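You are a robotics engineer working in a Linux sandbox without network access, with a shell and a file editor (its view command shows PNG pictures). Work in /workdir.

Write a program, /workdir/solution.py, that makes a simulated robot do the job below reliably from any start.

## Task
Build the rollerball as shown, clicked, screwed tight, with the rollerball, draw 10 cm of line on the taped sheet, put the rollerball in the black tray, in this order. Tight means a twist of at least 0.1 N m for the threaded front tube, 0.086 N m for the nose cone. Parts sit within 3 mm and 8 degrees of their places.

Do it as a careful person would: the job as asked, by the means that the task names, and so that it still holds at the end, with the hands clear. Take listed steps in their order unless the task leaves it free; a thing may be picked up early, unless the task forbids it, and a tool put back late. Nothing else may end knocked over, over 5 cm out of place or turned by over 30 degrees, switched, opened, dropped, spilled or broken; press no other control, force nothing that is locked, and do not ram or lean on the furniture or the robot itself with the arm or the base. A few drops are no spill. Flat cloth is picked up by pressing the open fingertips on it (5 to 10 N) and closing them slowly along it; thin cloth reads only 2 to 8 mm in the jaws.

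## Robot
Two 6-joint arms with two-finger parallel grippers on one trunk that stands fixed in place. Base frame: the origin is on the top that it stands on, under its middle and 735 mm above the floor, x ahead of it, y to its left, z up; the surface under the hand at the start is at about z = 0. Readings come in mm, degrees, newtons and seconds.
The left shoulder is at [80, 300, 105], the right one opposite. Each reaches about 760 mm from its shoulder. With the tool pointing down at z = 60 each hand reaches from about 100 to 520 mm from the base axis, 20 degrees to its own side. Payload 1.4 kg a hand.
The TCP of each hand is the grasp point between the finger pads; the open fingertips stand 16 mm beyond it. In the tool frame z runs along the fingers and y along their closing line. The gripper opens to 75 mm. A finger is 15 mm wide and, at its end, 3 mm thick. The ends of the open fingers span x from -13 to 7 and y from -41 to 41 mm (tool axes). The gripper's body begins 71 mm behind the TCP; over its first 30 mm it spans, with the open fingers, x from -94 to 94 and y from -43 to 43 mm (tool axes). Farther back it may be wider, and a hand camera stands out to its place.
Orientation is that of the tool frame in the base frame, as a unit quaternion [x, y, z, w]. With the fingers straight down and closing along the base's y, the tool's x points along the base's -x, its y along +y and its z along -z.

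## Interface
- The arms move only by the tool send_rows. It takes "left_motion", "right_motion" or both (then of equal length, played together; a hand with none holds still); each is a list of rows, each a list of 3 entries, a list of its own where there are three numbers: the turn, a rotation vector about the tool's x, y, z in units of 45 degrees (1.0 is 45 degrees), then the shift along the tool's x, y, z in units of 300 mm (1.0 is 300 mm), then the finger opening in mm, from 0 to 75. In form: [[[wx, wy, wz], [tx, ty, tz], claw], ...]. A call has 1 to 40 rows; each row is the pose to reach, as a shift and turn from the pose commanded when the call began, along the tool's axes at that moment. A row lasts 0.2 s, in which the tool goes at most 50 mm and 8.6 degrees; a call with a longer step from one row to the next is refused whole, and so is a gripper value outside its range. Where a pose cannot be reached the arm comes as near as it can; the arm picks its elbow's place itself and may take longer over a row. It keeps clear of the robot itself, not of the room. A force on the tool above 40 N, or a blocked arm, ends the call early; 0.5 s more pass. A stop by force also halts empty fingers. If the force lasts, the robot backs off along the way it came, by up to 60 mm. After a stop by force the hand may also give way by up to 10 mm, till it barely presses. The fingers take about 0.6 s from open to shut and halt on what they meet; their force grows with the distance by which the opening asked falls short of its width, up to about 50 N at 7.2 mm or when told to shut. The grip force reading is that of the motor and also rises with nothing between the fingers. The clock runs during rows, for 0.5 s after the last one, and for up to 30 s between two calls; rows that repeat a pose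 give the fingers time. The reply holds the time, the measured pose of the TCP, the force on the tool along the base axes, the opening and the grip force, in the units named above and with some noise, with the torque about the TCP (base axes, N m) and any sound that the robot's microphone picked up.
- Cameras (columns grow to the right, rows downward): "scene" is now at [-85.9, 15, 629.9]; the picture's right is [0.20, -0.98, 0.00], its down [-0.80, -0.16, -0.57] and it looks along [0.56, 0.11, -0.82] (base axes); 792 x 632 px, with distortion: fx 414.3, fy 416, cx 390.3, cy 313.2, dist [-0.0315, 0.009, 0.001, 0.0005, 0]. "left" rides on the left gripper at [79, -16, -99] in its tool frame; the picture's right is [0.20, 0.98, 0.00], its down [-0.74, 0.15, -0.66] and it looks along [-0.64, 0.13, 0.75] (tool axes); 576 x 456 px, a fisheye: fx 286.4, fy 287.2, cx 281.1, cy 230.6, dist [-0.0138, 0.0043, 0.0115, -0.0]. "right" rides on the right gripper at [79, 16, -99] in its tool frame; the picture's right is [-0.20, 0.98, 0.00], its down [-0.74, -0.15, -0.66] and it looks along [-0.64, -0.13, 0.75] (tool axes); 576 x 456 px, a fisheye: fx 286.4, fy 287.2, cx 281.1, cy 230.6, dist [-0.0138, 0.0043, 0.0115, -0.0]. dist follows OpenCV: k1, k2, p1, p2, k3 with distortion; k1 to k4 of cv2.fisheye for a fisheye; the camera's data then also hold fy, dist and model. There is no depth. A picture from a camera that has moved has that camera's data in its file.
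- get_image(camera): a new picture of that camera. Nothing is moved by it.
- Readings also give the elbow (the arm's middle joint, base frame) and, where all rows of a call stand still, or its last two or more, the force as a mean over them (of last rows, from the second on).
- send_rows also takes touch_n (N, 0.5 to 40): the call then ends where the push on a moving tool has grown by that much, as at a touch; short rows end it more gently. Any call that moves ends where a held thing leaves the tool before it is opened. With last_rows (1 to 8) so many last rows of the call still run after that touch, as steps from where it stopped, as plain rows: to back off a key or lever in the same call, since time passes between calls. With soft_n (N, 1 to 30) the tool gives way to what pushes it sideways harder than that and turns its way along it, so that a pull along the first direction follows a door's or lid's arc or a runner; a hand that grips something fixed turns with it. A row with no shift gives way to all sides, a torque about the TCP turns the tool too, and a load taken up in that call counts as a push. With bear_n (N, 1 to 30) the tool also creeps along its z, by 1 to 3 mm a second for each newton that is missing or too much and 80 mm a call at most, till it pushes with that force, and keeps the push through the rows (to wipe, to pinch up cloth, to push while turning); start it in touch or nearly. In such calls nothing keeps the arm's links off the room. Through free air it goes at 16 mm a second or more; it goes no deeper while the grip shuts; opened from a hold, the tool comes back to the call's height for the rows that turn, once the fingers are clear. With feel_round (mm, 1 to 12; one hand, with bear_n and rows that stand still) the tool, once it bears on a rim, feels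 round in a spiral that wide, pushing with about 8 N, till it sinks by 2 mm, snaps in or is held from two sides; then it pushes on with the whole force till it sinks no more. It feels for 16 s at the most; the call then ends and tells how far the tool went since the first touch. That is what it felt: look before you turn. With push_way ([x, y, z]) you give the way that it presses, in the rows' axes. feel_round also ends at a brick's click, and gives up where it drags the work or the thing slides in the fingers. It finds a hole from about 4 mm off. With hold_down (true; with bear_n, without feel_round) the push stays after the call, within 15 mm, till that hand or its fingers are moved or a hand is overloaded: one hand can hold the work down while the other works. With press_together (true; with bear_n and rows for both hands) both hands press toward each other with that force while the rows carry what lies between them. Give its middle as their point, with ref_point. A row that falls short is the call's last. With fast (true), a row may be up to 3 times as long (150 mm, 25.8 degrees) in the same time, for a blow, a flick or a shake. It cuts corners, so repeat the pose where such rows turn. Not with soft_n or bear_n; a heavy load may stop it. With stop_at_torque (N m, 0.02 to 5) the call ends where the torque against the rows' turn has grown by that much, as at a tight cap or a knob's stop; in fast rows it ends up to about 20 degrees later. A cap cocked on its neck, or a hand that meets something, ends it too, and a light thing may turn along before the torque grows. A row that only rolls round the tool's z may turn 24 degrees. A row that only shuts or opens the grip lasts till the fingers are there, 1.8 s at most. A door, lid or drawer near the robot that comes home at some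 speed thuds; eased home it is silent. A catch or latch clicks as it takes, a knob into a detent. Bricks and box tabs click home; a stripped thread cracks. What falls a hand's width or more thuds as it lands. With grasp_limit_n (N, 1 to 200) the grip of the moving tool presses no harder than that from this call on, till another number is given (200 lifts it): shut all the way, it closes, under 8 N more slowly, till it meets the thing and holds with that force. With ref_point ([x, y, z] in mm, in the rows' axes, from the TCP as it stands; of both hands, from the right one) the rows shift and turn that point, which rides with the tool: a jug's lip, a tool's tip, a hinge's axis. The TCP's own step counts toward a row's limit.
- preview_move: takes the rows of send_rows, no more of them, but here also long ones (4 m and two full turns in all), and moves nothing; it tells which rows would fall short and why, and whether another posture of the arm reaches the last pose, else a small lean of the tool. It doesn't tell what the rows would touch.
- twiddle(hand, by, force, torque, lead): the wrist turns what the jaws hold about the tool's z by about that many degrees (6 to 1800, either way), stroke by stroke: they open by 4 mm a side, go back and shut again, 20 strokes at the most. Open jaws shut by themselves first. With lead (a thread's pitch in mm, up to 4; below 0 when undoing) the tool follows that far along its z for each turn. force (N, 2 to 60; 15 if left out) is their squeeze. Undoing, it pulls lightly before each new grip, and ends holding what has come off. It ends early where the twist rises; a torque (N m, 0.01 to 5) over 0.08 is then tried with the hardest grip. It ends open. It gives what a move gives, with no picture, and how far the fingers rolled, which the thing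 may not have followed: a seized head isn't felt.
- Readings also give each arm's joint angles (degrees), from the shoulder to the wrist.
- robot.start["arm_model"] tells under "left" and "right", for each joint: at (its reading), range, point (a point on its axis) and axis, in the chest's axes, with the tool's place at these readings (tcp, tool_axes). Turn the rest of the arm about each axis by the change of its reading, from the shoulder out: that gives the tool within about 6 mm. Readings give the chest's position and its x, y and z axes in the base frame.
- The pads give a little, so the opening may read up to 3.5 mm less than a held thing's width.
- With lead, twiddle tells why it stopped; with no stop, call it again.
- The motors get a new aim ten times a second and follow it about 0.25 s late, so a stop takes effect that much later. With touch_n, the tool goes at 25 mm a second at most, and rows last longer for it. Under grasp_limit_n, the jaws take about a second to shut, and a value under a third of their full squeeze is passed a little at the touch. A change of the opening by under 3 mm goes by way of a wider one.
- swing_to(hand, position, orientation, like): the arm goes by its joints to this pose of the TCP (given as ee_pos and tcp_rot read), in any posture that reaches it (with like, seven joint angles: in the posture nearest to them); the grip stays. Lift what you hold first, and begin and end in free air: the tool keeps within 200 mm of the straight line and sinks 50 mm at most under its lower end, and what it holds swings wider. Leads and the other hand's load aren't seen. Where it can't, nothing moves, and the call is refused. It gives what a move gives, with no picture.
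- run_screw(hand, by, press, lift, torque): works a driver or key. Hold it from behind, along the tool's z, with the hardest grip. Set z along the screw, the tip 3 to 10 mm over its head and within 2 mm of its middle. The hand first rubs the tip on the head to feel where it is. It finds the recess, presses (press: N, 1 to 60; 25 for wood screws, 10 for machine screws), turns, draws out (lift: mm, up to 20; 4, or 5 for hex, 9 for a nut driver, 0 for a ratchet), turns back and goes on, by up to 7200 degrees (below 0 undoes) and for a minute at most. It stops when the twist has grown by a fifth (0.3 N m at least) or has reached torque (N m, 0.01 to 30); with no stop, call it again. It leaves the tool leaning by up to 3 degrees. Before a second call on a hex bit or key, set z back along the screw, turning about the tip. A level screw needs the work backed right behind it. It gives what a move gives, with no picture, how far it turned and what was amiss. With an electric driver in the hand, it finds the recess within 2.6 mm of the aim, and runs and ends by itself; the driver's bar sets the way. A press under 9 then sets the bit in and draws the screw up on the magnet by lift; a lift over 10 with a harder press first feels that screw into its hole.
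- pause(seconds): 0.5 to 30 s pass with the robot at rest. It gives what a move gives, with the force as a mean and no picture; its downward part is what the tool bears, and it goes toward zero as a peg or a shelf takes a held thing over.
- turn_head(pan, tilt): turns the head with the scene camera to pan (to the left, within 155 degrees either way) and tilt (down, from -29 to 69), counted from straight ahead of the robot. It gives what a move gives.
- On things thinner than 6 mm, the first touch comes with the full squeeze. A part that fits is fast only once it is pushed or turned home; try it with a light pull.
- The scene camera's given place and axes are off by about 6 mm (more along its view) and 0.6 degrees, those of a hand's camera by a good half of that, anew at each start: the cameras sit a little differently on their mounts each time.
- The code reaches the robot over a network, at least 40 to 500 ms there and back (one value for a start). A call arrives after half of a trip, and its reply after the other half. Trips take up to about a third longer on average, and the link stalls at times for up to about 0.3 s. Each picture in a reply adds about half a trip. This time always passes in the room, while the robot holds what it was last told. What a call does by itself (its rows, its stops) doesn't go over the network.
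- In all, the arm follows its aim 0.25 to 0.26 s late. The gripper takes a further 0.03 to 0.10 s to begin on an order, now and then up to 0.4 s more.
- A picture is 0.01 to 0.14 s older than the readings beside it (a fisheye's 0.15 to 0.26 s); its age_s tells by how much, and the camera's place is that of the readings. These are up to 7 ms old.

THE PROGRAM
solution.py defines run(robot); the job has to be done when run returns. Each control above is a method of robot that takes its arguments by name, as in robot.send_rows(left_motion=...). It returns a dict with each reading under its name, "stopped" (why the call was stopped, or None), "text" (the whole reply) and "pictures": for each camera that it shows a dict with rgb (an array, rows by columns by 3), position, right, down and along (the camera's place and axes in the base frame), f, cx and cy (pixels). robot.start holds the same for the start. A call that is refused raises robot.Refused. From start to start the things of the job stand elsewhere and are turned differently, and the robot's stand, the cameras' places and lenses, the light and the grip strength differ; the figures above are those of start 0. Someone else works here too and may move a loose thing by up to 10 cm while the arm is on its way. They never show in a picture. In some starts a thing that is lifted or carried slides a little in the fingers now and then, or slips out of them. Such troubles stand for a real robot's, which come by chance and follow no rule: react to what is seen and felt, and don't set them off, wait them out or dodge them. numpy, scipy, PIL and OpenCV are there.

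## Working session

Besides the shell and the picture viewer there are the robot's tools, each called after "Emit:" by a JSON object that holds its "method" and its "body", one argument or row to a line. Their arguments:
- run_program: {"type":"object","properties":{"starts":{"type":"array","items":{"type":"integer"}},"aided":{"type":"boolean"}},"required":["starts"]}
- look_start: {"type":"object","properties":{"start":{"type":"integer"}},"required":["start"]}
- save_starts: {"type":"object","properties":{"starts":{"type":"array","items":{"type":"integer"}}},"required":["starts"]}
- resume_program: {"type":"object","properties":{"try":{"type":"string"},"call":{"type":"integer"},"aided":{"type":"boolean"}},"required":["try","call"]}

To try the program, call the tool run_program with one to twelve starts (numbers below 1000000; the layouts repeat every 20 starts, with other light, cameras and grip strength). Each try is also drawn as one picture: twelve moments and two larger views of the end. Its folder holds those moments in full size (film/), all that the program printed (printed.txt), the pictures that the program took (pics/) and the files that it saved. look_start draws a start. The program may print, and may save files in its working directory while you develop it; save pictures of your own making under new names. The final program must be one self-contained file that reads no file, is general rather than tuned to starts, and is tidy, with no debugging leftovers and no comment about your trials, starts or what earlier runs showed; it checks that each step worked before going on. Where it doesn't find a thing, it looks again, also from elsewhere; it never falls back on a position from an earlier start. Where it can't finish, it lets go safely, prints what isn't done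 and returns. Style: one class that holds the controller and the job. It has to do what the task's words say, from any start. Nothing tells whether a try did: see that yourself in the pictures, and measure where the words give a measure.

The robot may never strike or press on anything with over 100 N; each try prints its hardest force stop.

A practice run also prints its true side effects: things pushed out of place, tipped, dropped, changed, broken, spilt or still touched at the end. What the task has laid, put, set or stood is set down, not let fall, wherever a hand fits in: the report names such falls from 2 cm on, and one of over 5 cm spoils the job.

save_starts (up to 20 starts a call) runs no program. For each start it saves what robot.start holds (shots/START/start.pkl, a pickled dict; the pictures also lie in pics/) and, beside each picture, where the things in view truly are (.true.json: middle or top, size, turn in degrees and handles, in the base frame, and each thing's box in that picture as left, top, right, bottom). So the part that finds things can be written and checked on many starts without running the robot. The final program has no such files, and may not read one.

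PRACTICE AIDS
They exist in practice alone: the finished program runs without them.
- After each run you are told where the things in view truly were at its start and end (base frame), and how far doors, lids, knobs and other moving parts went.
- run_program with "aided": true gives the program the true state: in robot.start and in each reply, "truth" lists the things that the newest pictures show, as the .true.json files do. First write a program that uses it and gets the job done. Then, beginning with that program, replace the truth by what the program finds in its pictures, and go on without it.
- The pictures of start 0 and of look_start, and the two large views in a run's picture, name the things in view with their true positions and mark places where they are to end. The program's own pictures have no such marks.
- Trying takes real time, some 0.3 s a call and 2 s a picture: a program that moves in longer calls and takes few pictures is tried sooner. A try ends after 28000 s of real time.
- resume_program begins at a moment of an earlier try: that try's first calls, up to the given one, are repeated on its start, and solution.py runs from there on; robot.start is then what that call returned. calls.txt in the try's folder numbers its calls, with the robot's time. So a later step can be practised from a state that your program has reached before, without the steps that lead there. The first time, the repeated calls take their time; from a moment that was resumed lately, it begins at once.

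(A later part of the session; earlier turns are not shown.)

Emit:
{"method": "run_program", "body": {
  "starts": [820,824,825,826,827,830,832,833,836,837,838,839],
  "aided": true
}}

```text
start 820: the program ran to its end; ended at 665 s after 403 calls; force stops 0; side effects: none; picture: runs/040_start820/film.png
truly, at the start (base frame, mm): brass balance weight middle [238.0, 306.0, 36.0], turned -120.0 degrees; red band middle [304.0, 419.0, 29.0], turned -120.0 degrees; black grip sleeve middle [305.0, 317.0, 39.0], turned -120.0 degrees; white ring middle [282.0, 381.0, 29.0], turned -120.0 degrees; ink refill middle [349.0, 393.0, 68.0], turned -120.0 degrees; threaded front tube middle [327.0, 355.0, 52.0], turned -120.0 degrees; nose cone middle [260.0, 344.0, 39.0], turned -120.0 degrees; rollerball middle [270.0, 160.0, 54.0], turned -90.0 degrees; taped sheet middle [290.0, 25.0, 0.0], its own corners [[202.0, 87.0, 0.0], [202.0, -37.0, 0.0], [378.0, -37.0, 0.0], [378.0, 87.0, 0.0]], 100% lying open; tray top [421.0, 91.0, 4.0], turned -92.0 degrees; square water flask middle [420.0, -330.0, 31.0], turned -90.0 degrees; flask cap middle [420.0, -260.0, 8.0], turned -90.0 degrees; pen parts board middle [293.0, 349.0, 18.0], turned -120.0 degrees; mixing dish middle [420.0, -410.0, 9.0], turned -90.0 degrees; paint caddy middle [275.0, -340.0, 14.0], turned -90.0 degrees; leaflet middle [585.0, 228.0, 133.0], turned -91.0 degrees
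truly, at the end (base frame, mm): red band middle [419.0, 91.0, 14.0], turned 179.0 degrees; black grip sleeve middle [419.0, 63.0, 14.0], turned 179.0 degrees; white ring middle [418.0, 47.0, 14.0], turned 179.0 degrees; ink refill middle [419.0, 77.0, 14.0], turned 179.0 degrees; threaded front tube middle [419.0, 63.0, 14.0], turned 179.0 degrees; nose cone middle [418.0, 32.0, 14.0], turned -1.0 degrees; rollerball middle [420.0, 124.0, 14.0], turned 179.0 degrees; taped sheet middle [290.0, 25.0, 0.0], its own corners [[202.0, 87.0, 0.0], [202.0, -37.0, 0.0], [378.0, -37.0, 0.0], [378.0, 87.0, 0.0]], 100% lying open; tray top [421.0, 91.0, 4.0], turned -92.0 degrees; square water flask middle [420.0, -330.0, 31.0], turned -90.0 degrees; flask cap middle [420.0, -260.0, 8.0], turned -90.0 degrees; mixing dish middle [420.0, -410.0, 9.0], turned -90.0 degrees; paint caddy middle [275.0, -340.0, 14.0], turned -90.0 degrees; medium blue brush middle [323.0, -152.0, 18.0], turned -90.0 degrees; black tray middle [421.0, 91.0, 8.0], turned -92.0 degrees; leaflet middle [585.0, 228.0, 133.0], turned -91.0 degrees
NOTE shows leeve -0.01 fit 57
Trouble: the black grip sleeve does not show on the pen.
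NOTE  -> eeve c 233 [263. 156. 115.] S ([270.0, 160.0, 115.0], 0, -155.0)
NOTE shows  ring -0.02 fit 69
Trouble: the white ring does not show on the pen.
NOTE  -> ring c 271 [264. 156. 130.] S ([270.0, 160.0, 130.0], 0, -125.0)
line 126
The job is done.
calls 404 pics 70 t 665.1 cpu 70 real 1671

start 824: the program ran to its end; ended at 829 s after 393 calls; force stops 0; side effects: none; picture: runs/040_start824/film.png
truly, at the start (base frame, mm): brass balance weight middle [269.0, 351.0, 36.0], turned -55.0 degrees; red band middle [194.0, 460.0, 29.0], turned -55.0 degrees; black grip sleeve middle [287.0, 417.0, 39.0], turned -55.0 degrees; white ring middle [219.0, 424.0, 29.0], turned -55.0 degrees; ink refill middle [236.0, 490.0, 68.0], turned -55.0 degrees; threaded front tube middle [261.0, 453.0, 52.0], turned -55.0 degrees; nose cone middle [244.0, 388.0, 39.0], turned -55.0 degrees; rollerball middle [270.0, 210.0, 54.0], turned -90.0 degrees; taped sheet middle [290.0, 75.0, 0.0], its own corners [[202.0, 137.0, 0.0], [202.0, 13.0, 0.0], [378.0, 13.0, 0.0], [378.0, 137.0, 0.0]], 100% lying open; tray top [441.0, 240.0, 4.0], turned -104.0 degrees; square water flask middle [420.0, -280.0, 31.0], turned -90.0 degrees; mixing dish middle [420.0, -360.0, 9.0], turned -90.0 degrees; black tray middle [441.0, 240.0, 8.0], turned -104.0 degrees; flask cap middle [420.0, -210.0, 8.0], turned -90.0 degrees; paint caddy middle [275.0, -290.0, 14.0], turned -90.0 degrees; pen parts board middle [253.0, 420.0, 18.0], turned -55.0 degrees
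truly, at the end (base frame, mm): red band middle [439.0, 238.0, 14.0], turned 166.0 degrees; black grip sleeve middle [432.0, 210.0, 14.0], turned 166.0 degrees; white ring middle [428.0, 195.0, 14.0], turned 166.0 degrees; threaded front tube middle [432.0, 211.0, 14.0], turned 166.0 degrees; nose cone middle [424.0, 181.0, 14.0], turned 166.0 degrees; rollerball middle [447.0, 270.0, 14.0], turned 166.0 degrees; taped sheet middle [290.0, 75.0, 0.0], its own corners [[202.0, 137.0, 0.0], [202.0, 13.0, 0.0], [378.0, 13.0, 0.0], [378.0, 137.0, 0.0]], 100% lying open; tray top [441.0, 240.0, 4.0], turned -104.0 degrees; square water flask middle [420.0, -280.0, 31.0], turned -90.0 degrees; mixing dish middle [420.0, -360.0, 9.0], turned -90.0 degrees; flask cap middle [420.0, -210.0, 8.0], turned -90.0 degrees; paint caddy middle [275.0, -290.0, 14.0], turned -90.0 degrees; black tray middle [441.0, 240.0, 8.0], turned -104.0 degrees; medium blue brush middle [323.0, -102.0, 18.0], turned -90.0 degrees; leaflet middle [644.0, -295.0, 133.0], turned -90.0 degrees; leaflet middle [616.0, 218.0, 133.0], turned -90.0 degrees
NOTE shows  ring 0.09 fit 72
line 124
The job is done.
calls 394 pics 71 t 828.4 cpu 78 real 1832

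start 825: the program ran to its end; ended at 660 s after 370 calls; force stops 0; side effects: none; picture: runs/040_start825/film.png
truly, at the start (base frame, mm): brass balance weight middle [243.0, 267.0, 36.0], turned -82.0 degrees; red band middle [225.0, 398.0, 29.0], turned -82.0 degrees; black grip sleeve middle [289.0, 318.0, 39.0], turned -82.0 degrees; white ring middle [231.0, 354.0, 29.0], turned -82.0 degrees; ink refill middle [277.0, 405.0, 68.0], turned -82.0 degrees; threaded front tube middle [283.0, 361.0, 52.0], turned -82.0 degrees; nose cone middle [237.0, 310.0, 39.0], turned -82.0 degrees; rollerball middle [270.0, 160.0, 54.0], turned -90.0 degrees; taped sheet middle [290.0, 25.0, 0.0], its own corners [[202.0, 87.0, 0.0], [202.0, -37.0, 0.0], [378.0, -37.0, 0.0], [378.0, 87.0, 0.0]], 100% lying open; tray top [381.0, 246.0, 4.0], turned 94.0 degrees; square water flask middle [420.0, -330.0, 31.0], turned -90.0 degrees; black tray middle [381.0, 246.0, 8.0], turned 94.0 degrees; flask cap middle [420.0, -260.0, 8.0], turned -90.0 degrees; mixing dish middle [420.0, -410.0, 9.0], turned -90.0 degrees; paint caddy middle [275.0, -340.0, 14.0], turned -90.0 degrees; pen parts board middle [260.0, 336.0, 18.0], turned -82.0 degrees
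truly, at the end (base frame, mm): red band middle [378.0, 242.0, 14.0], turned -176.0 degrees; black grip sleeve middle [379.0, 213.0, 14.0], turned -176.0 degrees; white ring middle [380.0, 198.0, 14.0], turned -176.0 degrees; threaded front tube middle [379.0, 214.0, 14.0], turned -176.0 degrees; nose cone middle [381.0, 183.0, 14.0], turned -176.0 degrees; rollerball middle [376.0, 275.0, 15.0], turned -176.0 degrees; taped sheet middle [290.0, 25.0, 0.0], its own corners [[202.0, 87.0, 0.0], [202.0, -37.0, 0.0], [378.0, -37.0, 0.0], [378.0, 87.0, 0.0]], 100% lying open; tray top [381.0, 246.0, 4.0], turned 94.0 degrees; square water flask middle [420.0, -330.0, 31.0], turned -90.0 degrees; flask cap middle [420.0, -260.0, 8.0], turned -90.0 degrees; mixing dish middle [420.0, -410.0, 9.0], turned -90.0 degrees; paint caddy middle [275.0, -340.0, 14.0], turned -90.0 degrees; medium blue brush middle [323.0, -152.0, 18.0], turned -90.0 degrees; black tray middle [381.0, 246.0, 8.0], turned 94.0 degrees; thin red brush middle [323.0, -116.0, 17.0], turned -90.0 degrees; brush rest middle [303.0, -115.0, 9.0], turned -90.0 degrees
NOTE shows leeve 0.06 fit 57
NOTE shows  ring 0.1 fit 66
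line 126
The job is done.
calls 371 pics 65 t 659.9 cpu 65 real 1594

start 826: the program ran to its end; ended at 758 s after 388 calls; force stops 0; side effects: none; picture: runs/040_start826/film.png
truly, at the start (base frame, mm): brass balance weight middle [256.0, 262.0, 36.0], turned -119.0 degrees; red band middle [321.0, 377.0, 29.0], turned -119.0 degrees; black grip sleeve middle [323.0, 275.0, 39.0], turned -119.0 degrees; white ring middle [299.0, 339.0, 29.0], turned -119.0 degrees; ink refill middle [366.0, 351.0, 68.0], turned -119.0 degrees; threaded front tube middle [344.0, 313.0, 52.0], turned -119.0 degrees; nose cone middle [277.0, 300.0, 39.0], turned -119.0 degrees; rollerball middle [270.0, 110.0, 54.0], turned -90.0 degrees; taped sheet middle [290.0, -25.0, 0.0], its own corners [[202.0, 37.0, 0.0], [202.0, -87.0, 0.0], [378.0, -87.0, 0.0], [378.0, 37.0, 0.0]], 100% lying open; tray top [470.0, -32.0, 4.0], turned -92.0 degrees; flask cap middle [420.0, -310.0, 8.0], turned -90.0 degrees; square water flask middle [420.0, -380.0, 31.0], turned -90.0 degrees; pen parts board middle [311.0, 307.0, 18.0], turned -119.0 degrees; medium blue brush middle [323.0, -202.0, 18.0], turned -90.0 degrees; paint caddy middle [275.0, -390.0, 14.0], turned -90.0 degrees; thin red brush middle [323.0, -166.0, 17.0], turned -90.0 degrees
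truly, at the end (base frame, mm): red band middle [471.0, -33.0, 14.0], turned 178.0 degrees; black grip sleeve middle [470.0, -62.0, 14.0], turned 178.0 degrees; white ring middle [469.0, -77.0, 14.0], turned 178.0 degrees; threaded front tube middle [469.0, -61.0, 14.0], turned 178.0 degrees; nose cone middle [468.0, -92.0, 14.0], turned -2.0 degrees; rollerball middle [472.0, 0.0, 14.0], turned 178.0 degrees; taped sheet middle [290.0, -25.0, 0.0], its own corners [[202.0, 37.0, 0.0], [202.0, -87.0, 0.0], [378.0, -87.0, 0.0], [378.0, 37.0, 0.0]], 100% lying open; tray top [470.0, -32.0, 4.0], turned -92.0 degrees; flask cap middle [420.0, -310.0, 8.0], turned -90.0 degrees; square water flask middle [420.0, -380.0, 31.0], turned -90.0 degrees; medium blue brush middle [323.0, -202.0, 18.0], turned -90.0 degrees; paint caddy middle [275.0, -390.0, 14.0], turned -90.0 degrees; thin red brush middle [323.0, -166.0, 17.0], turned -90.0 degrees; mixing dish middle [420.0, -460.0, 9.0], turned -90.0 degrees; brush rest middle [303.0, -165.0, 9.0], turned -90.0 degrees; thick black brush middle [323.0, -130.0, 19.0], turned -90.0 degrees
line 126
The job is done.
calls 389 pics 70 t 757.9 cpu 71 real 1726

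start 827: the program ran to its end; ended at 917 s after 437 calls; force stops 0; side effects: none; picture: runs/040_start827/film.png
truly, at the start (base frame, mm): brass balance weight middle [309.0, 268.0, 36.0], turned -102.0 degrees; red band middle [337.0, 397.0, 29.0], turned -102.0 degrees; black grip sleeve middle [369.0, 300.0, 39.0], turned -102.0 degrees; white ring middle [327.0, 354.0, 29.0], turned -102.0 degrees; ink refill middle [388.0, 386.0, 68.0], turned -102.0 degrees; threaded front tube middle [378.0, 343.0, 52.0], turned -102.0 degrees; nose cone middle [318.0, 311.0, 39.0], turned -102.0 degrees; rollerball middle [220.0, 110.0, 54.0], turned -90.0 degrees; taped sheet middle [240.0, -25.0, 0.0], its own corners [[152.0, 37.0, 0.0], [152.0, -87.0, 0.0], [328.0, -87.0, 0.0], [328.0, 37.0, 0.0]], 100% lying open; tray top [413.0, -5.0, 4.0], turned -96.0 degrees; flask cap middle [370.0, -310.0, 8.0], turned -90.0 degrees; pen parts board middle [348.0, 327.0, 18.0], turned -102.0 degrees; square water flask middle [370.0, -380.0, 31.0], turned -90.0 degrees; leaflet middle [574.0, 198.0, 133.0], turned -90.0 degrees; medium blue brush middle [273.0, -202.0, 18.0], turned -90.0 degrees; mixing dish middle [370.0, -460.0, 9.0], turned -90.0 degrees
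truly, at the end (base frame, mm): red band middle [415.0, -4.0, 14.0], turned 174.0 degrees; black grip sleeve middle [412.0, -32.0, 14.0], turned 174.0 degrees; white ring middle [410.0, -48.0, 15.0], turned 174.0 degrees; threaded front tube middle [412.0, -32.0, 15.0], turned -6.0 degrees; nose cone middle [409.0, -63.0, 15.0], turned -6.0 degrees; rollerball middle [418.0, 29.0, 15.0], turned 174.0 degrees; taped sheet middle [240.0, -25.0, 0.0], its own corners [[152.0, 37.0, 0.0], [152.0, -87.0, 0.0], [328.0, -87.0, 0.0], [328.0, 37.0, 0.0]], 100% lying open; tray top [413.0, -5.0, 4.0], turned -96.0 degrees; flask cap middle [370.0, -310.0, 8.0], turned -90.0 degrees; square water flask middle [370.0, -380.0, 31.0], turned -90.0 degrees; medium blue brush middle [273.0, -202.0, 18.0], turned -90.0 degrees; mixing dish middle [370.0, -460.0, 9.0], turned -90.0 degrees; leaflet middle [594.0, -395.0, 133.0], turned -90.0 degrees; thin red brush middle [273.0, -166.0, 17.0], turned -90.0 degrees; paint caddy middle [225.0, -390.0, 14.0], turned -90.0 degrees; brush rest middle [253.0, -165.0, 9.0], turned -90.0 degrees
line 104
Trouble: the line is too short.
NOTE  -> ball c 406 [284. -92.  93.] 0 ([256.0, -90.0, 107.0], 105, -89.0)
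line 128
The job is done.
calls 438 pics 80 t 917.0 cpu 79 real 2037

start 830: the program ran to its end; ended at 764 s after 405 calls; force stops 0; side effects: none; picture: runs/040_start830/film.png
truly, at the start (base frame, mm): brass balance weight middle [240.0, 353.0, 36.0], turned -126.0 degrees; red band middle [319.0, 460.0, 29.0], turned -126.0 degrees; black grip sleeve middle [308.0, 358.0, 39.0], turned -126.0 degrees; white ring middle [293.0, 424.0, 29.0], turned -126.0 degrees; ink refill middle [361.0, 429.0, 68.0], turned -126.0 degrees; threaded front tube middle [334.0, 393.0, 52.0], turned -126.0 degrees; nose cone middle [266.0, 389.0, 39.0], turned -126.0 degrees; rollerball middle [270.0, 210.0, 54.0], turned -90.0 degrees; taped sheet middle [290.0, 75.0, 0.0], its own corners [[202.0, 137.0, 0.0], [202.0, 13.0, 0.0], [378.0, 13.0, 0.0], [378.0, 137.0, 0.0]], 100% lying open; tray top [479.0, 116.0, 4.0], turned -97.0 degrees; square water flask middle [420.0, -280.0, 31.0], turned -90.0 degrees; mixing dish middle [420.0, -360.0, 9.0], turned -90.0 degrees; flask cap middle [420.0, -210.0, 8.0], turned -90.0 degrees; paint caddy middle [275.0, -290.0, 14.0], turned -90.0 degrees; pen parts board middle [300.0, 391.0, 18.0], turned -126.0 degrees; black tray middle [479.0, 116.0, 8.0], turned -97.0 degrees
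truly, at the end (base frame, mm): red band middle [477.0, 114.0, 14.0], turned 173.0 degrees; black grip sleeve middle [473.0, 86.0, 14.0], turned 173.0 degrees; white ring middle [471.0, 70.0, 14.0], turned 173.0 degrees; threaded front tube middle [473.0, 86.0, 14.0], turned 173.0 degrees; nose cone middle [469.0, 55.0, 14.0], turned -8.0 degrees; rollerball middle [481.0, 146.0, 14.0], turned 173.0 degrees; taped sheet middle [290.0, 75.0, 0.0], its own corners [[202.0, 137.0, 0.0], [202.0, 13.0, 0.0], [378.0, 13.0, 0.0], [378.0, 137.0, 0.0]], 100% lying open; tray top [479.0, 116.0, 4.0], turned -97.0 degrees; square water flask middle [420.0, -280.0, 31.0], turned -90.0 degrees; mixing dish middle [420.0, -360.0, 9.0], turned -90.0 degrees; flask cap middle [420.0, -210.0, 8.0], turned -90.0 degrees; paint caddy middle [275.0, -290.0, 14.0], turned -90.0 degrees; black tray middle [479.0, 116.0, 8.0], turned -97.0 degrees; leaflet middle [644.0, -295.0, 133.0], turned -90.0 degrees; medium blue brush middle [323.0, -102.0, 18.0], turned -90.0 degrees; thin red brush middle [323.0, -66.0, 17.0], turned -90.0 degrees
line 114
The job is done.
calls 406 pics 72 t 763.9 cpu 70 real 1787

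start 832: the program ran to its end; ended at 745 s after 384 calls; force stops 0; side effects: none; picture: runs/040_start832/film.png
truly, at the start (base frame, mm): brass balance weight middle [281.0, 253.0, 36.0], turned -72.0 degrees; red band middle [240.0, 378.0, 29.0], turned -72.0 degrees; black grip sleeve middle [316.0, 311.0, 39.0], turned -72.0 degrees; white ring middle [253.0, 336.0, 29.0], turned -72.0 degrees; ink refill middle [289.0, 394.0, 68.0], turned -72.0 degrees; threaded front tube middle [303.0, 352.0, 52.0], turned -72.0 degrees; nose cone middle [267.0, 294.0, 39.0], turned -72.0 degrees; rollerball middle [220.0, 110.0, 54.0], turned -90.0 degrees; taped sheet middle [240.0, -25.0, 0.0], its own corners [[152.0, 37.0, 0.0], [152.0, -87.0, 0.0], [328.0, -87.0, 0.0], [328.0, 37.0, 0.0]], 100% lying open; tray top [422.0, 8.0, 4.0], turned -90.0 degrees; flask cap middle [370.0, -310.0, 8.0], turned -90.0 degrees; square water flask middle [370.0, -380.0, 31.0], turned -90.0 degrees; pen parts board middle [285.0, 323.0, 18.0], turned -72.0 degrees; medium blue brush middle [273.0, -202.0, 18.0], turned -90.0 degrees; mixing dish middle [370.0, -460.0, 9.0], turned -90.0 degrees; leaflet middle [594.0, -395.0, 133.0], turned -90.0 degrees
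truly, at the end (base frame, mm): red band middle [427.0, 3.0, 14.0], turned 179.0 degrees; black grip sleeve middle [427.0, -26.0, 14.0], turned 179.0 degrees; white ring middle [426.0, -41.0, 14.0], turned 180.0 degrees; threaded front tube middle [426.0, -25.0, 14.0], turned 179.0 degrees; nose cone middle [426.0, -56.0, 14.0], turned 179.0 degrees; rollerball middle [427.0, 36.0, 14.0], turned 180.0 degrees; taped sheet middle [240.0, -25.0, 0.0], its own corners [[152.0, 37.0, 0.0], [152.0, -87.0, 0.0], [328.0, -87.0, 0.0], [328.0, 37.0, 0.0]], 100% lying open; tray top [422.0, 8.0, 4.0], turned -90.0 degrees; flask cap middle [370.0, -310.0, 8.0], turned -90.0 degrees; square water flask middle [370.0, -380.0, 31.0], turned -90.0 degrees; medium blue brush middle [273.0, -202.0, 18.0], turned -90.0 degrees; mixing dish middle [370.0, -460.0, 9.0], turned -90.0 degrees; leaflet middle [594.0, -395.0, 133.0], turned -90.0 degrees; thin red brush middle [273.0, -166.0, 17.0], turned -90.0 degrees; paint caddy middle [225.0, -390.0, 14.0], turned -90.0 degrees; black tray middle [422.0, 8.0, 8.0], turned -90.0 degrees
line 122
The job is done.
calls 385 pics 75 t 744.4 cpu 76 real 1817

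start 833: the program ran to its end; ended at 824 s after 458 calls; force stops 0; side effects: none; picture: runs/040_start833/film.png
truly, at the start (base frame, mm): brass balance weight middle [343.0, 254.0, 36.0], turned -78.0 degrees; red band middle [315.0, 383.0, 29.0], turned -78.0 degrees; black grip sleeve middle [385.0, 308.0, 39.0], turned -78.0 degrees; white ring middle [324.0, 340.0, 29.0], turned -78.0 degrees; ink refill middle [366.0, 394.0, 68.0], turned -78.0 degrees; threaded front tube middle [375.0, 351.0, 52.0], turned -78.0 degrees; nose cone middle [270.0, 227.0, 7.0], turned -47.0 degrees; rollerball middle [220.0, 110.0, 54.0], turned -90.0 degrees; taped sheet middle [240.0, -25.0, 0.0], its own corners [[152.0, 37.0, 0.0], [152.0, -87.0, 0.0], [328.0, -87.0, 0.0], [328.0, 37.0, 0.0]], 100% lying open; tray top [372.0, 58.0, 4.0], turned -91.0 degrees; flask cap middle [370.0, -310.0, 8.0], turned -90.0 degrees; pen parts board middle [355.0, 324.0, 18.0], turned -78.0 degrees; square water flask middle [370.0, -380.0, 31.0], turned -90.0 degrees; leaflet middle [557.0, 186.0, 133.0], turned -85.0 degrees; medium blue brush middle [273.0, -202.0, 18.0], turned -90.0 degrees; mixing dish middle [370.0, -460.0, 9.0], turned -90.0 degrees
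truly, at the end (base frame, mm): red band middle [371.0, 60.0, 14.0], turned 178.0 degrees; black grip sleeve middle [370.0, 31.0, 15.0], turned 178.0 degrees; white ring middle [369.0, 16.0, 15.0], turned 178.0 degrees; ink refill middle [370.0, 46.0, 14.0], turned -9.0 degrees; threaded front tube middle [370.0, 32.0, 14.0], turned 178.0 degrees; nose cone middle [369.0, 1.0, 14.0], turned 178.0 degrees; rollerball middle [372.0, 93.0, 14.0], turned 178.0 degrees; taped sheet middle [240.0, -25.0, 0.0], its own corners [[152.0, 38.0, 0.0], [152.0, -87.0, 0.0], [328.0, -87.0, 0.0], [328.0, 37.0, 0.0]], 100% lying open; tray top [372.0, 59.0, 4.0], turned -92.0 degrees; flask cap middle [370.0, -310.0, 8.0], turned -90.0 degrees; square water flask middle [370.0, -380.0, 31.0], turned -90.0 degrees; black tray middle [372.0, 59.0, 8.0], turned -92.0 degrees; medium blue brush middle [273.0, -202.0, 18.0], turned -90.0 degrees; mixing dish middle [370.0, -460.0, 9.0], turned -90.0 degrees; leaflet middle [594.0, -395.0, 133.0], turned -90.0 degrees; thin red brush middle [273.0, -166.0, 17.0], turned -90.0 degrees
Trouble: the nose cone is not where it was expected.
NOTE  -> cone c 287 [278. 229.   8.] -133 ([270.0, 227.0, 7.0], 106, -47.0)
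Trouble: the nose cone slipped from the fingers.
NOTE  -> cone c 322 [349. 194.  13.] S ([338.0, 195.0, 13.0], 0, -27.0)
line 130
The job is done.
calls 459 pics 91 t 824.2 cpu 122 real 1938

start 836: the program ran to its end; ended at 831 s after 414 calls; force stops 0; side effects: none; picture: runs/040_start836/film.png
truly, at the start (base frame, mm): brass balance weight middle [317.0, 194.0, 36.0], turned -66.0 degrees; red band middle [265.0, 315.0, 29.0], turned -66.0 degrees; black grip sleeve middle [347.0, 255.0, 39.0], turned -66.0 degrees; white ring middle [282.0, 274.0, 29.0], turned -66.0 degrees; ink refill middle [312.0, 335.0, 68.0], turned -66.0 degrees; threaded front tube middle [330.0, 295.0, 52.0], turned -66.0 degrees; nose cone middle [312.0, 228.0, 39.0], turned 56.0 degrees; rollerball middle [270.0, 110.0, 54.0], turned -90.0 degrees; taped sheet middle [290.0, -25.0, 0.0], its own corners [[202.0, 37.0, 0.0], [202.0, -87.0, 0.0], [378.0, -87.0, 0.0], [378.0, 37.0, 0.0]], 100% lying open; tray top [450.0, 8.0, 4.0], turned -88.0 degrees; flask cap middle [420.0, -310.0, 8.0], turned -90.0 degrees; square water flask middle [420.0, -380.0, 31.0], turned -90.0 degrees; pen parts board middle [315.0, 265.0, 18.0], turned -66.0 degrees; medium blue brush middle [323.0, -202.0, 18.0], turned -90.0 degrees; paint caddy middle [275.0, -390.0, 14.0], turned -90.0 degrees; thin red brush middle [323.0, -166.0, 17.0], turned -90.0 degrees
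truly, at the end (base frame, mm): red band middle [448.0, 6.0, 14.0], turned -178.0 degrees; black grip sleeve middle [450.0, -23.0, 14.0], turned -178.0 degrees; white ring middle [450.0, -38.0, 14.0], turned -178.0 degrees; threaded front tube middle [449.0, -22.0, 14.0], turned -178.0 degrees; nose cone middle [451.0, -53.0, 14.0], turned 179.0 degrees; rollerball middle [447.0, 39.0, 15.0], turned -178.0 degrees; taped sheet middle [290.0, -25.0, 0.0], its own corners [[202.0, 37.0, 0.0], [202.0, -87.0, 0.0], [378.0, -87.0, 0.0], [378.0, 37.0, 0.0]], 100% lying open; tray top [450.0, 8.0, 4.0], turned -88.0 degrees; flask cap middle [420.0, -310.0, 8.0], turned -90.0 degrees; square water flask middle [420.0, -380.0, 31.0], turned -90.0 degrees; medium blue brush middle [323.0, -202.0, 18.0], turned -90.0 degrees; paint caddy middle [275.0, -390.0, 14.0], turned -90.0 degrees; thin red brush middle [323.0, -166.0, 17.0], turned -90.0 degrees; black tray middle [450.0, 8.0, 8.0], turned -88.0 degrees; mixing dish middle [420.0, -460.0, 9.0], turned -90.0 degrees; brush rest middle [303.0, -165.0, 9.0], turned -90.0 degrees
Trouble: the rollerball is not where it was expected.
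NOTE  -> ball c 365 [292.  -2.  10.] -138 ([308.0, 15.0, 11.0], 90, 131.0)
line 126
The job is done.
calls 415 pics 77 t 830.7 cpu 134 real 1931

start 837: the program ran to its end; ended at 732 s after 374 calls; force stops 0; side effects: none; picture: runs/040_start837/film.png
truly, at the start (base frame, mm): brass balance weight middle [296.0, 263.0, 36.0], turned -88.0 degrees; red band middle [292.0, 395.0, 29.0], turned -88.0 degrees; black grip sleeve middle [347.0, 309.0, 39.0], turned -88.0 degrees; white ring middle [294.0, 351.0, 29.0], turned -88.0 degrees; ink refill middle [344.0, 397.0, 68.0], turned -88.0 degrees; threaded front tube middle [346.0, 353.0, 52.0], turned -88.0 degrees; nose cone middle [295.0, 307.0, 39.0], turned -88.0 degrees; rollerball middle [270.0, 160.0, 54.0], turned -90.0 degrees; taped sheet middle [290.0, 25.0, 0.0], its own corners [[202.0, 87.0, 0.0], [202.0, -37.0, 0.0], [378.0, -37.0, 0.0], [378.0, 87.0, 0.0]], 100% lying open; tray top [425.0, 72.0, 4.0], turned -83.0 degrees; square water flask middle [420.0, -330.0, 31.0], turned -90.0 degrees; flask cap middle [420.0, -260.0, 8.0], turned -90.0 degrees; pen parts board middle [320.0, 330.0, 18.0], turned -88.0 degrees; mixing dish middle [420.0, -410.0, 9.0], turned -90.0 degrees; paint caddy middle [275.0, -340.0, 14.0], turned -90.0 degrees; medium blue brush middle [323.0, -152.0, 18.0], turned -90.0 degrees
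truly, at the end (base frame, mm): red band middle [428.0, 74.0, 14.0], turned -172.0 degrees; black grip sleeve middle [432.0, 45.0, 14.0], turned -172.0 degrees; white ring middle [434.0, 30.0, 14.0], turned -172.0 degrees; threaded front tube middle [432.0, 45.0, 14.0], turned -172.0 degrees; nose cone middle [436.0, 15.0, 14.0], turned -174.0 degrees; rollerball middle [424.0, 106.0, 14.0], turned -172.0 degrees; taped sheet middle [290.0, 25.0, 0.0], its own corners [[202.0, 87.0, 0.0], [202.0, -37.0, 0.0], [378.0, -37.0, 0.0], [378.0, 87.0, 0.0]], 100% lying open; tray top [425.0, 72.0, 4.0], turned -83.0 degrees; square water flask middle [420.0, -330.0, 31.0], turned -90.0 degrees; flask cap middle [420.0, -260.0, 8.0], turned -90.0 degrees; mixing dish middle [420.0, -410.0, 9.0], turned -90.0 degrees; paint caddy middle [275.0, -340.0, 14.0], turned -90.0 degrees; medium blue brush middle [323.0, -152.0, 18.0], turned -90.0 degrees; black tray middle [425.0, 72.0, 8.0], turned -83.0 degrees; thin red brush middle [323.0, -116.0, 17.0], turned -90.0 degrees; brush rest middle [303.0, -115.0, 9.0], turned -90.0 degrees
NOTE shows leeve 0.01 fit 55
line 124
The job is done.
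calls 375 pics 64 t 731.6 cpu 64 real 1742

start 838: the program ran to its end; ended at 715 s after 454 calls; force stops 0; side effects: none; picture: runs/040_start838/film.png
truly, at the start (base frame, mm): brass balance weight middle [332.0, 330.0, 36.0], turned -56.0 degrees; red band middle [259.0, 439.0, 29.0], turned -56.0 degrees; black grip sleeve middle [351.0, 395.0, 39.0], turned -56.0 degrees; white ring middle [298.0, 400.0, 29.0], turned -88.0 degrees; ink refill middle [302.0, 468.0, 68.0], turned -56.0 degrees; threaded front tube middle [327.0, 432.0, 52.0], turned -56.0 degrees; nose cone middle [308.0, 366.0, 39.0], turned -56.0 degrees; rollerball middle [270.0, 210.0, 54.0], turned -90.0 degrees; taped sheet middle [290.0, 75.0, 0.0], its own corners [[202.0, 137.0, 0.0], [202.0, 13.0, 0.0], [378.0, 13.0, 0.0], [378.0, 137.0, 0.0]], 100% lying open; tray top [456.0, 161.0, 4.0], turned -79.0 degrees; square water flask middle [420.0, -280.0, 31.0], turned -90.0 degrees; mixing dish middle [420.0, -360.0, 9.0], turned -90.0 degrees; flask cap middle [420.0, -210.0, 8.0], turned -90.0 degrees; paint caddy middle [275.0, -290.0, 14.0], turned -90.0 degrees; pen parts board middle [317.0, 399.0, 18.0], turned -56.0 degrees; black tray middle [456.0, 161.0, 8.0], turned -79.0 degrees
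truly, at the end (base frame, mm): red band middle [456.0, 160.0, 14.0], turned -170.0 degrees; black grip sleeve middle [461.0, 132.0, 15.0], turned -170.0 degrees; white ring middle [464.0, 117.0, 15.0], turned -170.0 degrees; threaded front tube middle [461.0, 132.0, 14.0], turned -170.0 degrees; nose cone middle [467.0, 102.0, 14.0], turned -170.0 degrees; rollerball middle [450.0, 192.0, 14.0], turned -170.0 degrees; taped sheet middle [290.0, 75.0, 0.0], its own corners [[202.0, 137.0, 0.0], [202.0, 13.0, 0.0], [378.0, 13.0, 0.0], [378.0, 137.0, 0.0]], 100% lying open; tray top [456.0, 161.0, 4.0], turned -79.0 degrees; square water flask middle [420.0, -280.0, 31.0], turned -90.0 degrees; mixing dish middle [420.0, -360.0, 9.0], turned -90.0 degrees; flask cap middle [420.0, -210.0, 8.0], turned -90.0 degrees; paint caddy middle [275.0, -290.0, 14.0], turned -90.0 degrees; black tray middle [456.0, 161.0, 8.0], turned -79.0 degrees; medium blue brush middle [323.0, -102.0, 18.0], turned -90.0 degrees; leaflet middle [644.0, -295.0, 133.0], turned -90.0 degrees; leaflet middle [633.0, 234.0, 133.0], turned -92.0 degrees
NOTE shows leeve 0.09 fit 61
Trouble: the white ring is not where it was expected.
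NOTE  -> ring c 269 [312. 401.  24.] S ([298.0, 401.0, 29.0], 0, -89.0)
line 126
The job is done.
calls 455 pics 85 t 715.0 cpu 102 real 1713

start 839: the program ran to its end; ended at 652 s after 384 calls; force stops 0; side effects: none; picture: runs/040_start839/film.png
truly, at the start (base frame, mm): brass balance weight middle [177.0, 444.0, 36.0], turned -124.0 degrees; red band middle [251.0, 554.0, 29.0], turned -124.0 degrees; black grip sleeve middle [244.0, 452.0, 39.0], turned -124.0 degrees; white ring middle [226.0, 517.0, 29.0], turned -124.0 degrees; ink refill middle [294.0, 524.0, 68.0], turned -124.0 degrees; threaded front tube middle [269.0, 488.0, 52.0], turned -124.0 degrees; nose cone middle [201.0, 481.0, 39.0], turned -124.0 degrees; rollerball middle [270.0, 360.0, 54.0], turned -90.0 degrees; taped sheet middle [290.0, 225.0, 0.0], its own corners [[202.0, 287.0, 0.0], [202.0, 163.0, 0.0], [378.0, 163.0, 0.0], [378.0, 287.0, 0.0]], 100% lying open; tray top [458.0, 268.0, 4.0], turned -88.0 degrees; mixing dish middle [420.0, -210.0, 9.0], turned -90.0 degrees; pen parts board middle [235.0, 484.0, 18.0], turned -124.0 degrees; square water flask middle [420.0, -130.0, 31.0], turned -90.0 degrees; paint caddy middle [275.0, -140.0, 14.0], turned -90.0 degrees; flask cap middle [420.0, -60.0, 8.0], turned -90.0 degrees; leaflet middle [644.0, -145.0, 133.0], turned -90.0 degrees
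truly, at the end (base frame, mm): red band middle [456.0, 269.0, 14.0], turned -173.0 degrees; black grip sleeve middle [456.0, 240.0, 14.0], turned -176.0 degrees; white ring middle [457.0, 224.0, 14.0], turned -175.0 degrees; threaded front tube middle [456.0, 240.0, 14.0], turned -1.0 degrees; nose cone middle [458.0, 210.0, 14.0], turned 1.0 degrees; rollerball middle [454.0, 301.0, 15.0], turned -177.0 degrees; taped sheet middle [290.0, 225.0, 0.0], its own corners [[202.0, 287.0, 0.0], [202.0, 163.0, 0.0], [378.0, 163.0, 0.0], [378.0, 287.0, 0.0]], 100% lying open; tray top [458.0, 268.0, 4.0], turned -88.0 degrees; mixing dish middle [420.0, -210.0, 9.0], turned -90.0 degrees; square water flask middle [420.0, -130.0, 31.0], turned -90.0 degrees; black tray middle [458.0, 268.0, 8.0], turned -88.0 degrees; paint caddy middle [275.0, -140.0, 14.0], turned -90.0 degrees; leaflet middle [621.0, 397.0, 133.0], turned -93.0 degrees; flask cap middle [420.0, -60.0, 8.0], turned -90.0 degrees; pen parts board middle [235.0, 485.0, 18.0], turned -124.0 degrees; leaflet middle [644.0, -145.0, 133.0], turned -90.0 degrees
line 116
The job is done.
calls 385 pics 66 t 651.5 cpu 65 real 1554
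```

```bash
cd /workdir/runs; for r in 040_*; do echo $r $(grep -h "shows" $r/out.txt | awk '{printf "%s %s(f%s) ", $(NF-3),$(NF-2),$NF}'); done; echo; grep -n -A12 "held rball" 040_start827/out.txt | head -40; echo; grep -n -B3 -A14 "held rball" 040_start836/out.txt | head -60
```

```text
040_start820 leeve -0.01(f57) ring -0.02(f69)
040_start824 leeve 0.11(f61) ring 0.09(f72)
040_start825 leeve 0.06(f57) ring 0.1(f66)
040_start826 leeve 0.23(f62) ring 0.3(f71)
040_start827 leeve 0.11(f64) ring 0.23(f74)
040_start830 leeve 0.19(f61) ring 0.27(f71)
040_start832 leeve 0.12(f65) ring 0.35(f75)
040_start833 leeve 0.14(f59) ring 0.15(f71)
040_start836 leeve 0.14(f57) ring 0.2(f67)
040_start837 leeve 0.01(f55) ring 0.14(f64)
040_start838 leeve 0.09(f61) ring 0.14(f87)
040_start839 leeve 0.13(f55) ring 0.11(f65)

44:  held rball c 375 fit 85 [37.2 -0.2 46.8] 45.1 18.5 
45-  fit86 c384 rollerball 0.37 slack [ 0.    0.11  0.07  0.01 -0.05 -0.  ]
46:  held rball c 393 fit 87 [ 47.3  -0.7 -15.7] 120.6 18.5 
47:  held rball c 395 fit 88 [ 47.1  -0.6 -15.5] 120.5 18.5 
48-line 104
49-Trouble: the line is too short.
50-  recover rollerball c 406 fit 90 held
51-NOTE  -> ball c 406 [284. -92.  93.] 0 ([256.0, -90.0, 107.0], 105, -89.0)
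52:  held rball c 407 fit 91 [50.9  0.3 -5.2] 108.9 17.0 
53:  held rball c 410 fit 92 [50.7  0.7 -4. ] 108.3 17.0 
54-line 128
55-  fit95 c422 tray 0.37 slack [ 0.03 -0.25 -0.19 -0.03 -0.27  0.07]
56-  tray [ 314.09 -141.43    0.16] 3.1 0.35
57-  tray [410.01  -5.44   0.19] 82.2 0.65
58:  held rball c 427 fit 98 [50.9  0.3 -4.7] 108.4 17.0 
59-  tray [408.52  -5.28  -0.19] 84.0 0.63
60-  tray [408.29   4.29  -0.31] 84.0 0.65
61-The job is done.
62-calls 438 pics 80 t 917.0 cpu 79 real 2037

34-  held  cone c 267 fit 74 [-1.7  0.  18.6] 10.2 16.3 [ 0.1 -0.8 -0.2]
35-  tight 53 [0.03, 0.14, 0.12, 0.2, 0.2, 0.25, 0.01]
36-  fit75 c325 holder 0.00 rollerball 0.67 slack [-0.06  0.19  0.13 -0.17 -0.04  0.11]
37:  held rball c 333 fit 77 [43.1  0.1 39.6] 54.2 18.2 
38-  fit78 c343 rollerball 0.23 slack [ 0.   -0.12 -0.08  0.   -0.01 -0.  ]
39-Trouble: the rollerball is not where it was expected.
40-  recover rollerball c 343 fit 78 
41-  fit80 c348 tray 0.29 slack [ 0.22 -0.13 -0.15 -0.09 -0.29  0.1 ]
42-  tray [ 372.1  -110.7     0.06] 16.4 0.35
43-  tray [458.49  14.75   0.22] 92.5 0.72
44-  check rball c 365 fit 88 [301.   6.   9.] True (array([301.,   6.,  10.]), -138, 0.43)
45-NOTE  -> ball c 365 [292.  -2.  10.] -138 ([308.0, 15.0, 11.0], 90, 131.0)
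46:  held rball c 386 fit 91 [ 47.5   1.1 -19. ] 122.5 17.5 
47:  held rball c 388 fit 92 [ 47.4   1.2 -18.5] 121.1 17.5 
48-line 126
49-  tray [458.52  11.77   0.43] 92.6 0.68
50:  held rball c 402 fit 96 [ 47.9   0.6 -19.2] 121.1 17.5 
51-  tray [456.63  11.69   0.68] 92.5 0.65
52-  fit99 c411 tray 0.25 slack [ 0.11 -0.19 -0.18 -0.08 -0.26  0.12]
53-  tray [ 378.02 -112.41   -0.07] 17.5 0.34
54-  tray [458.49  14.71   0.26] 92.4 0.69
55-The job is done.
56-calls 415 pics 77 t 830.7 cpu 134 real 1931
```

```bash
cd /workdir/dev; cp -r src src_v8; cat fits.py; cat lg.py
```

```text
"""python3 fits.py RUN|rp "[numbers]" [halfwidth [zoom [cy]]]"""
import sys,glob,cv2,numpy as np
d='/workdir/v/rp' if sys.argv[1]=='rp' else glob.glob(f'/workdir/runs/{sys.argv[1]}*')[0]
w=int(sys.argv[3]) if len(sys.argv)>3 else 0; k=float(sys.argv[4]) if len(sys.argv)>4 else (1 if w else .5); cy=int(sys.argv[5]) if len(sys.argv)>5 else 600
ims=[]
for i in eval(sys.argv[2]):
    im=cv2.imread(f'{d}/fit_{i:03d}.jpg')
    if im is None: continue
    if w: y=min(cy-w,912-2*w); im=im[y:y+2*w,590-w:590+w]
    im=cv2.resize(im,None,fx=k,fy=k,interpolation=cv2.INTER_AREA if k<1 else cv2.INTER_NEAREST); cv2.putText(im,str(i),(4,18),0,.6,(0,255,255),2); ims.append(im)
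n=max(1,1800//ims[0].shape[1])
while len(ims)%n and len(ims)>n: ims.append(ims[0]*0)
cv2.imwrite('/workdir/v/a.png',np.vstack([np.hstack(ims[i:i+n]) for i in range(0,len(ims),n)]))
import pickle,sys,glob,numpy as np
L=pickle.load(open(glob.glob(f'/workdir/runs/{sys.argv[1]}')[0]+'/log.pkl','rb')); keys=sys.argv[4:]
for i in range(int(sys.argv[2]),min(len(L),int(sys.argv[3]))):
    n,kw,r=L[i]
    if n=='send_rows': print(i,f"n{len(kw['left_motion'])}",*r['left_ee_pos'],'F',*r['left_contact_force'],'g',r['left_finger_gap'],*[k[:5] for k in kw if k!='left_motion'],'STOP' if r['stopped'] else '', *[l[:110] for l in r['text'].split('\n') if 'reach' in l or 'heard' in l or (l.startswith('stopped') and 'was asked' not in l and 'amount' not in l)])
    else: print(i,'img',*[(t['name'][-6:],*t['centre'],t['tilt'],t['yaw']) for t in r.get('truth',[]) if any(k in t['name'] for k in keys) and 'centre' in t])
```

```bash
cd /workdir/dev; grep -h shows ../runs/040_start820/out.txt; grep -c "shows" ../runs/040_start824/out.txt; timeout 60 python3 fits.py 040_start820 "[57,58,59,69,70,71]" 200 1.4 600
```

```text
NOTE shows leeve -0.01 fit 57
NOTE shows  ring -0.02 fit 69
2
```

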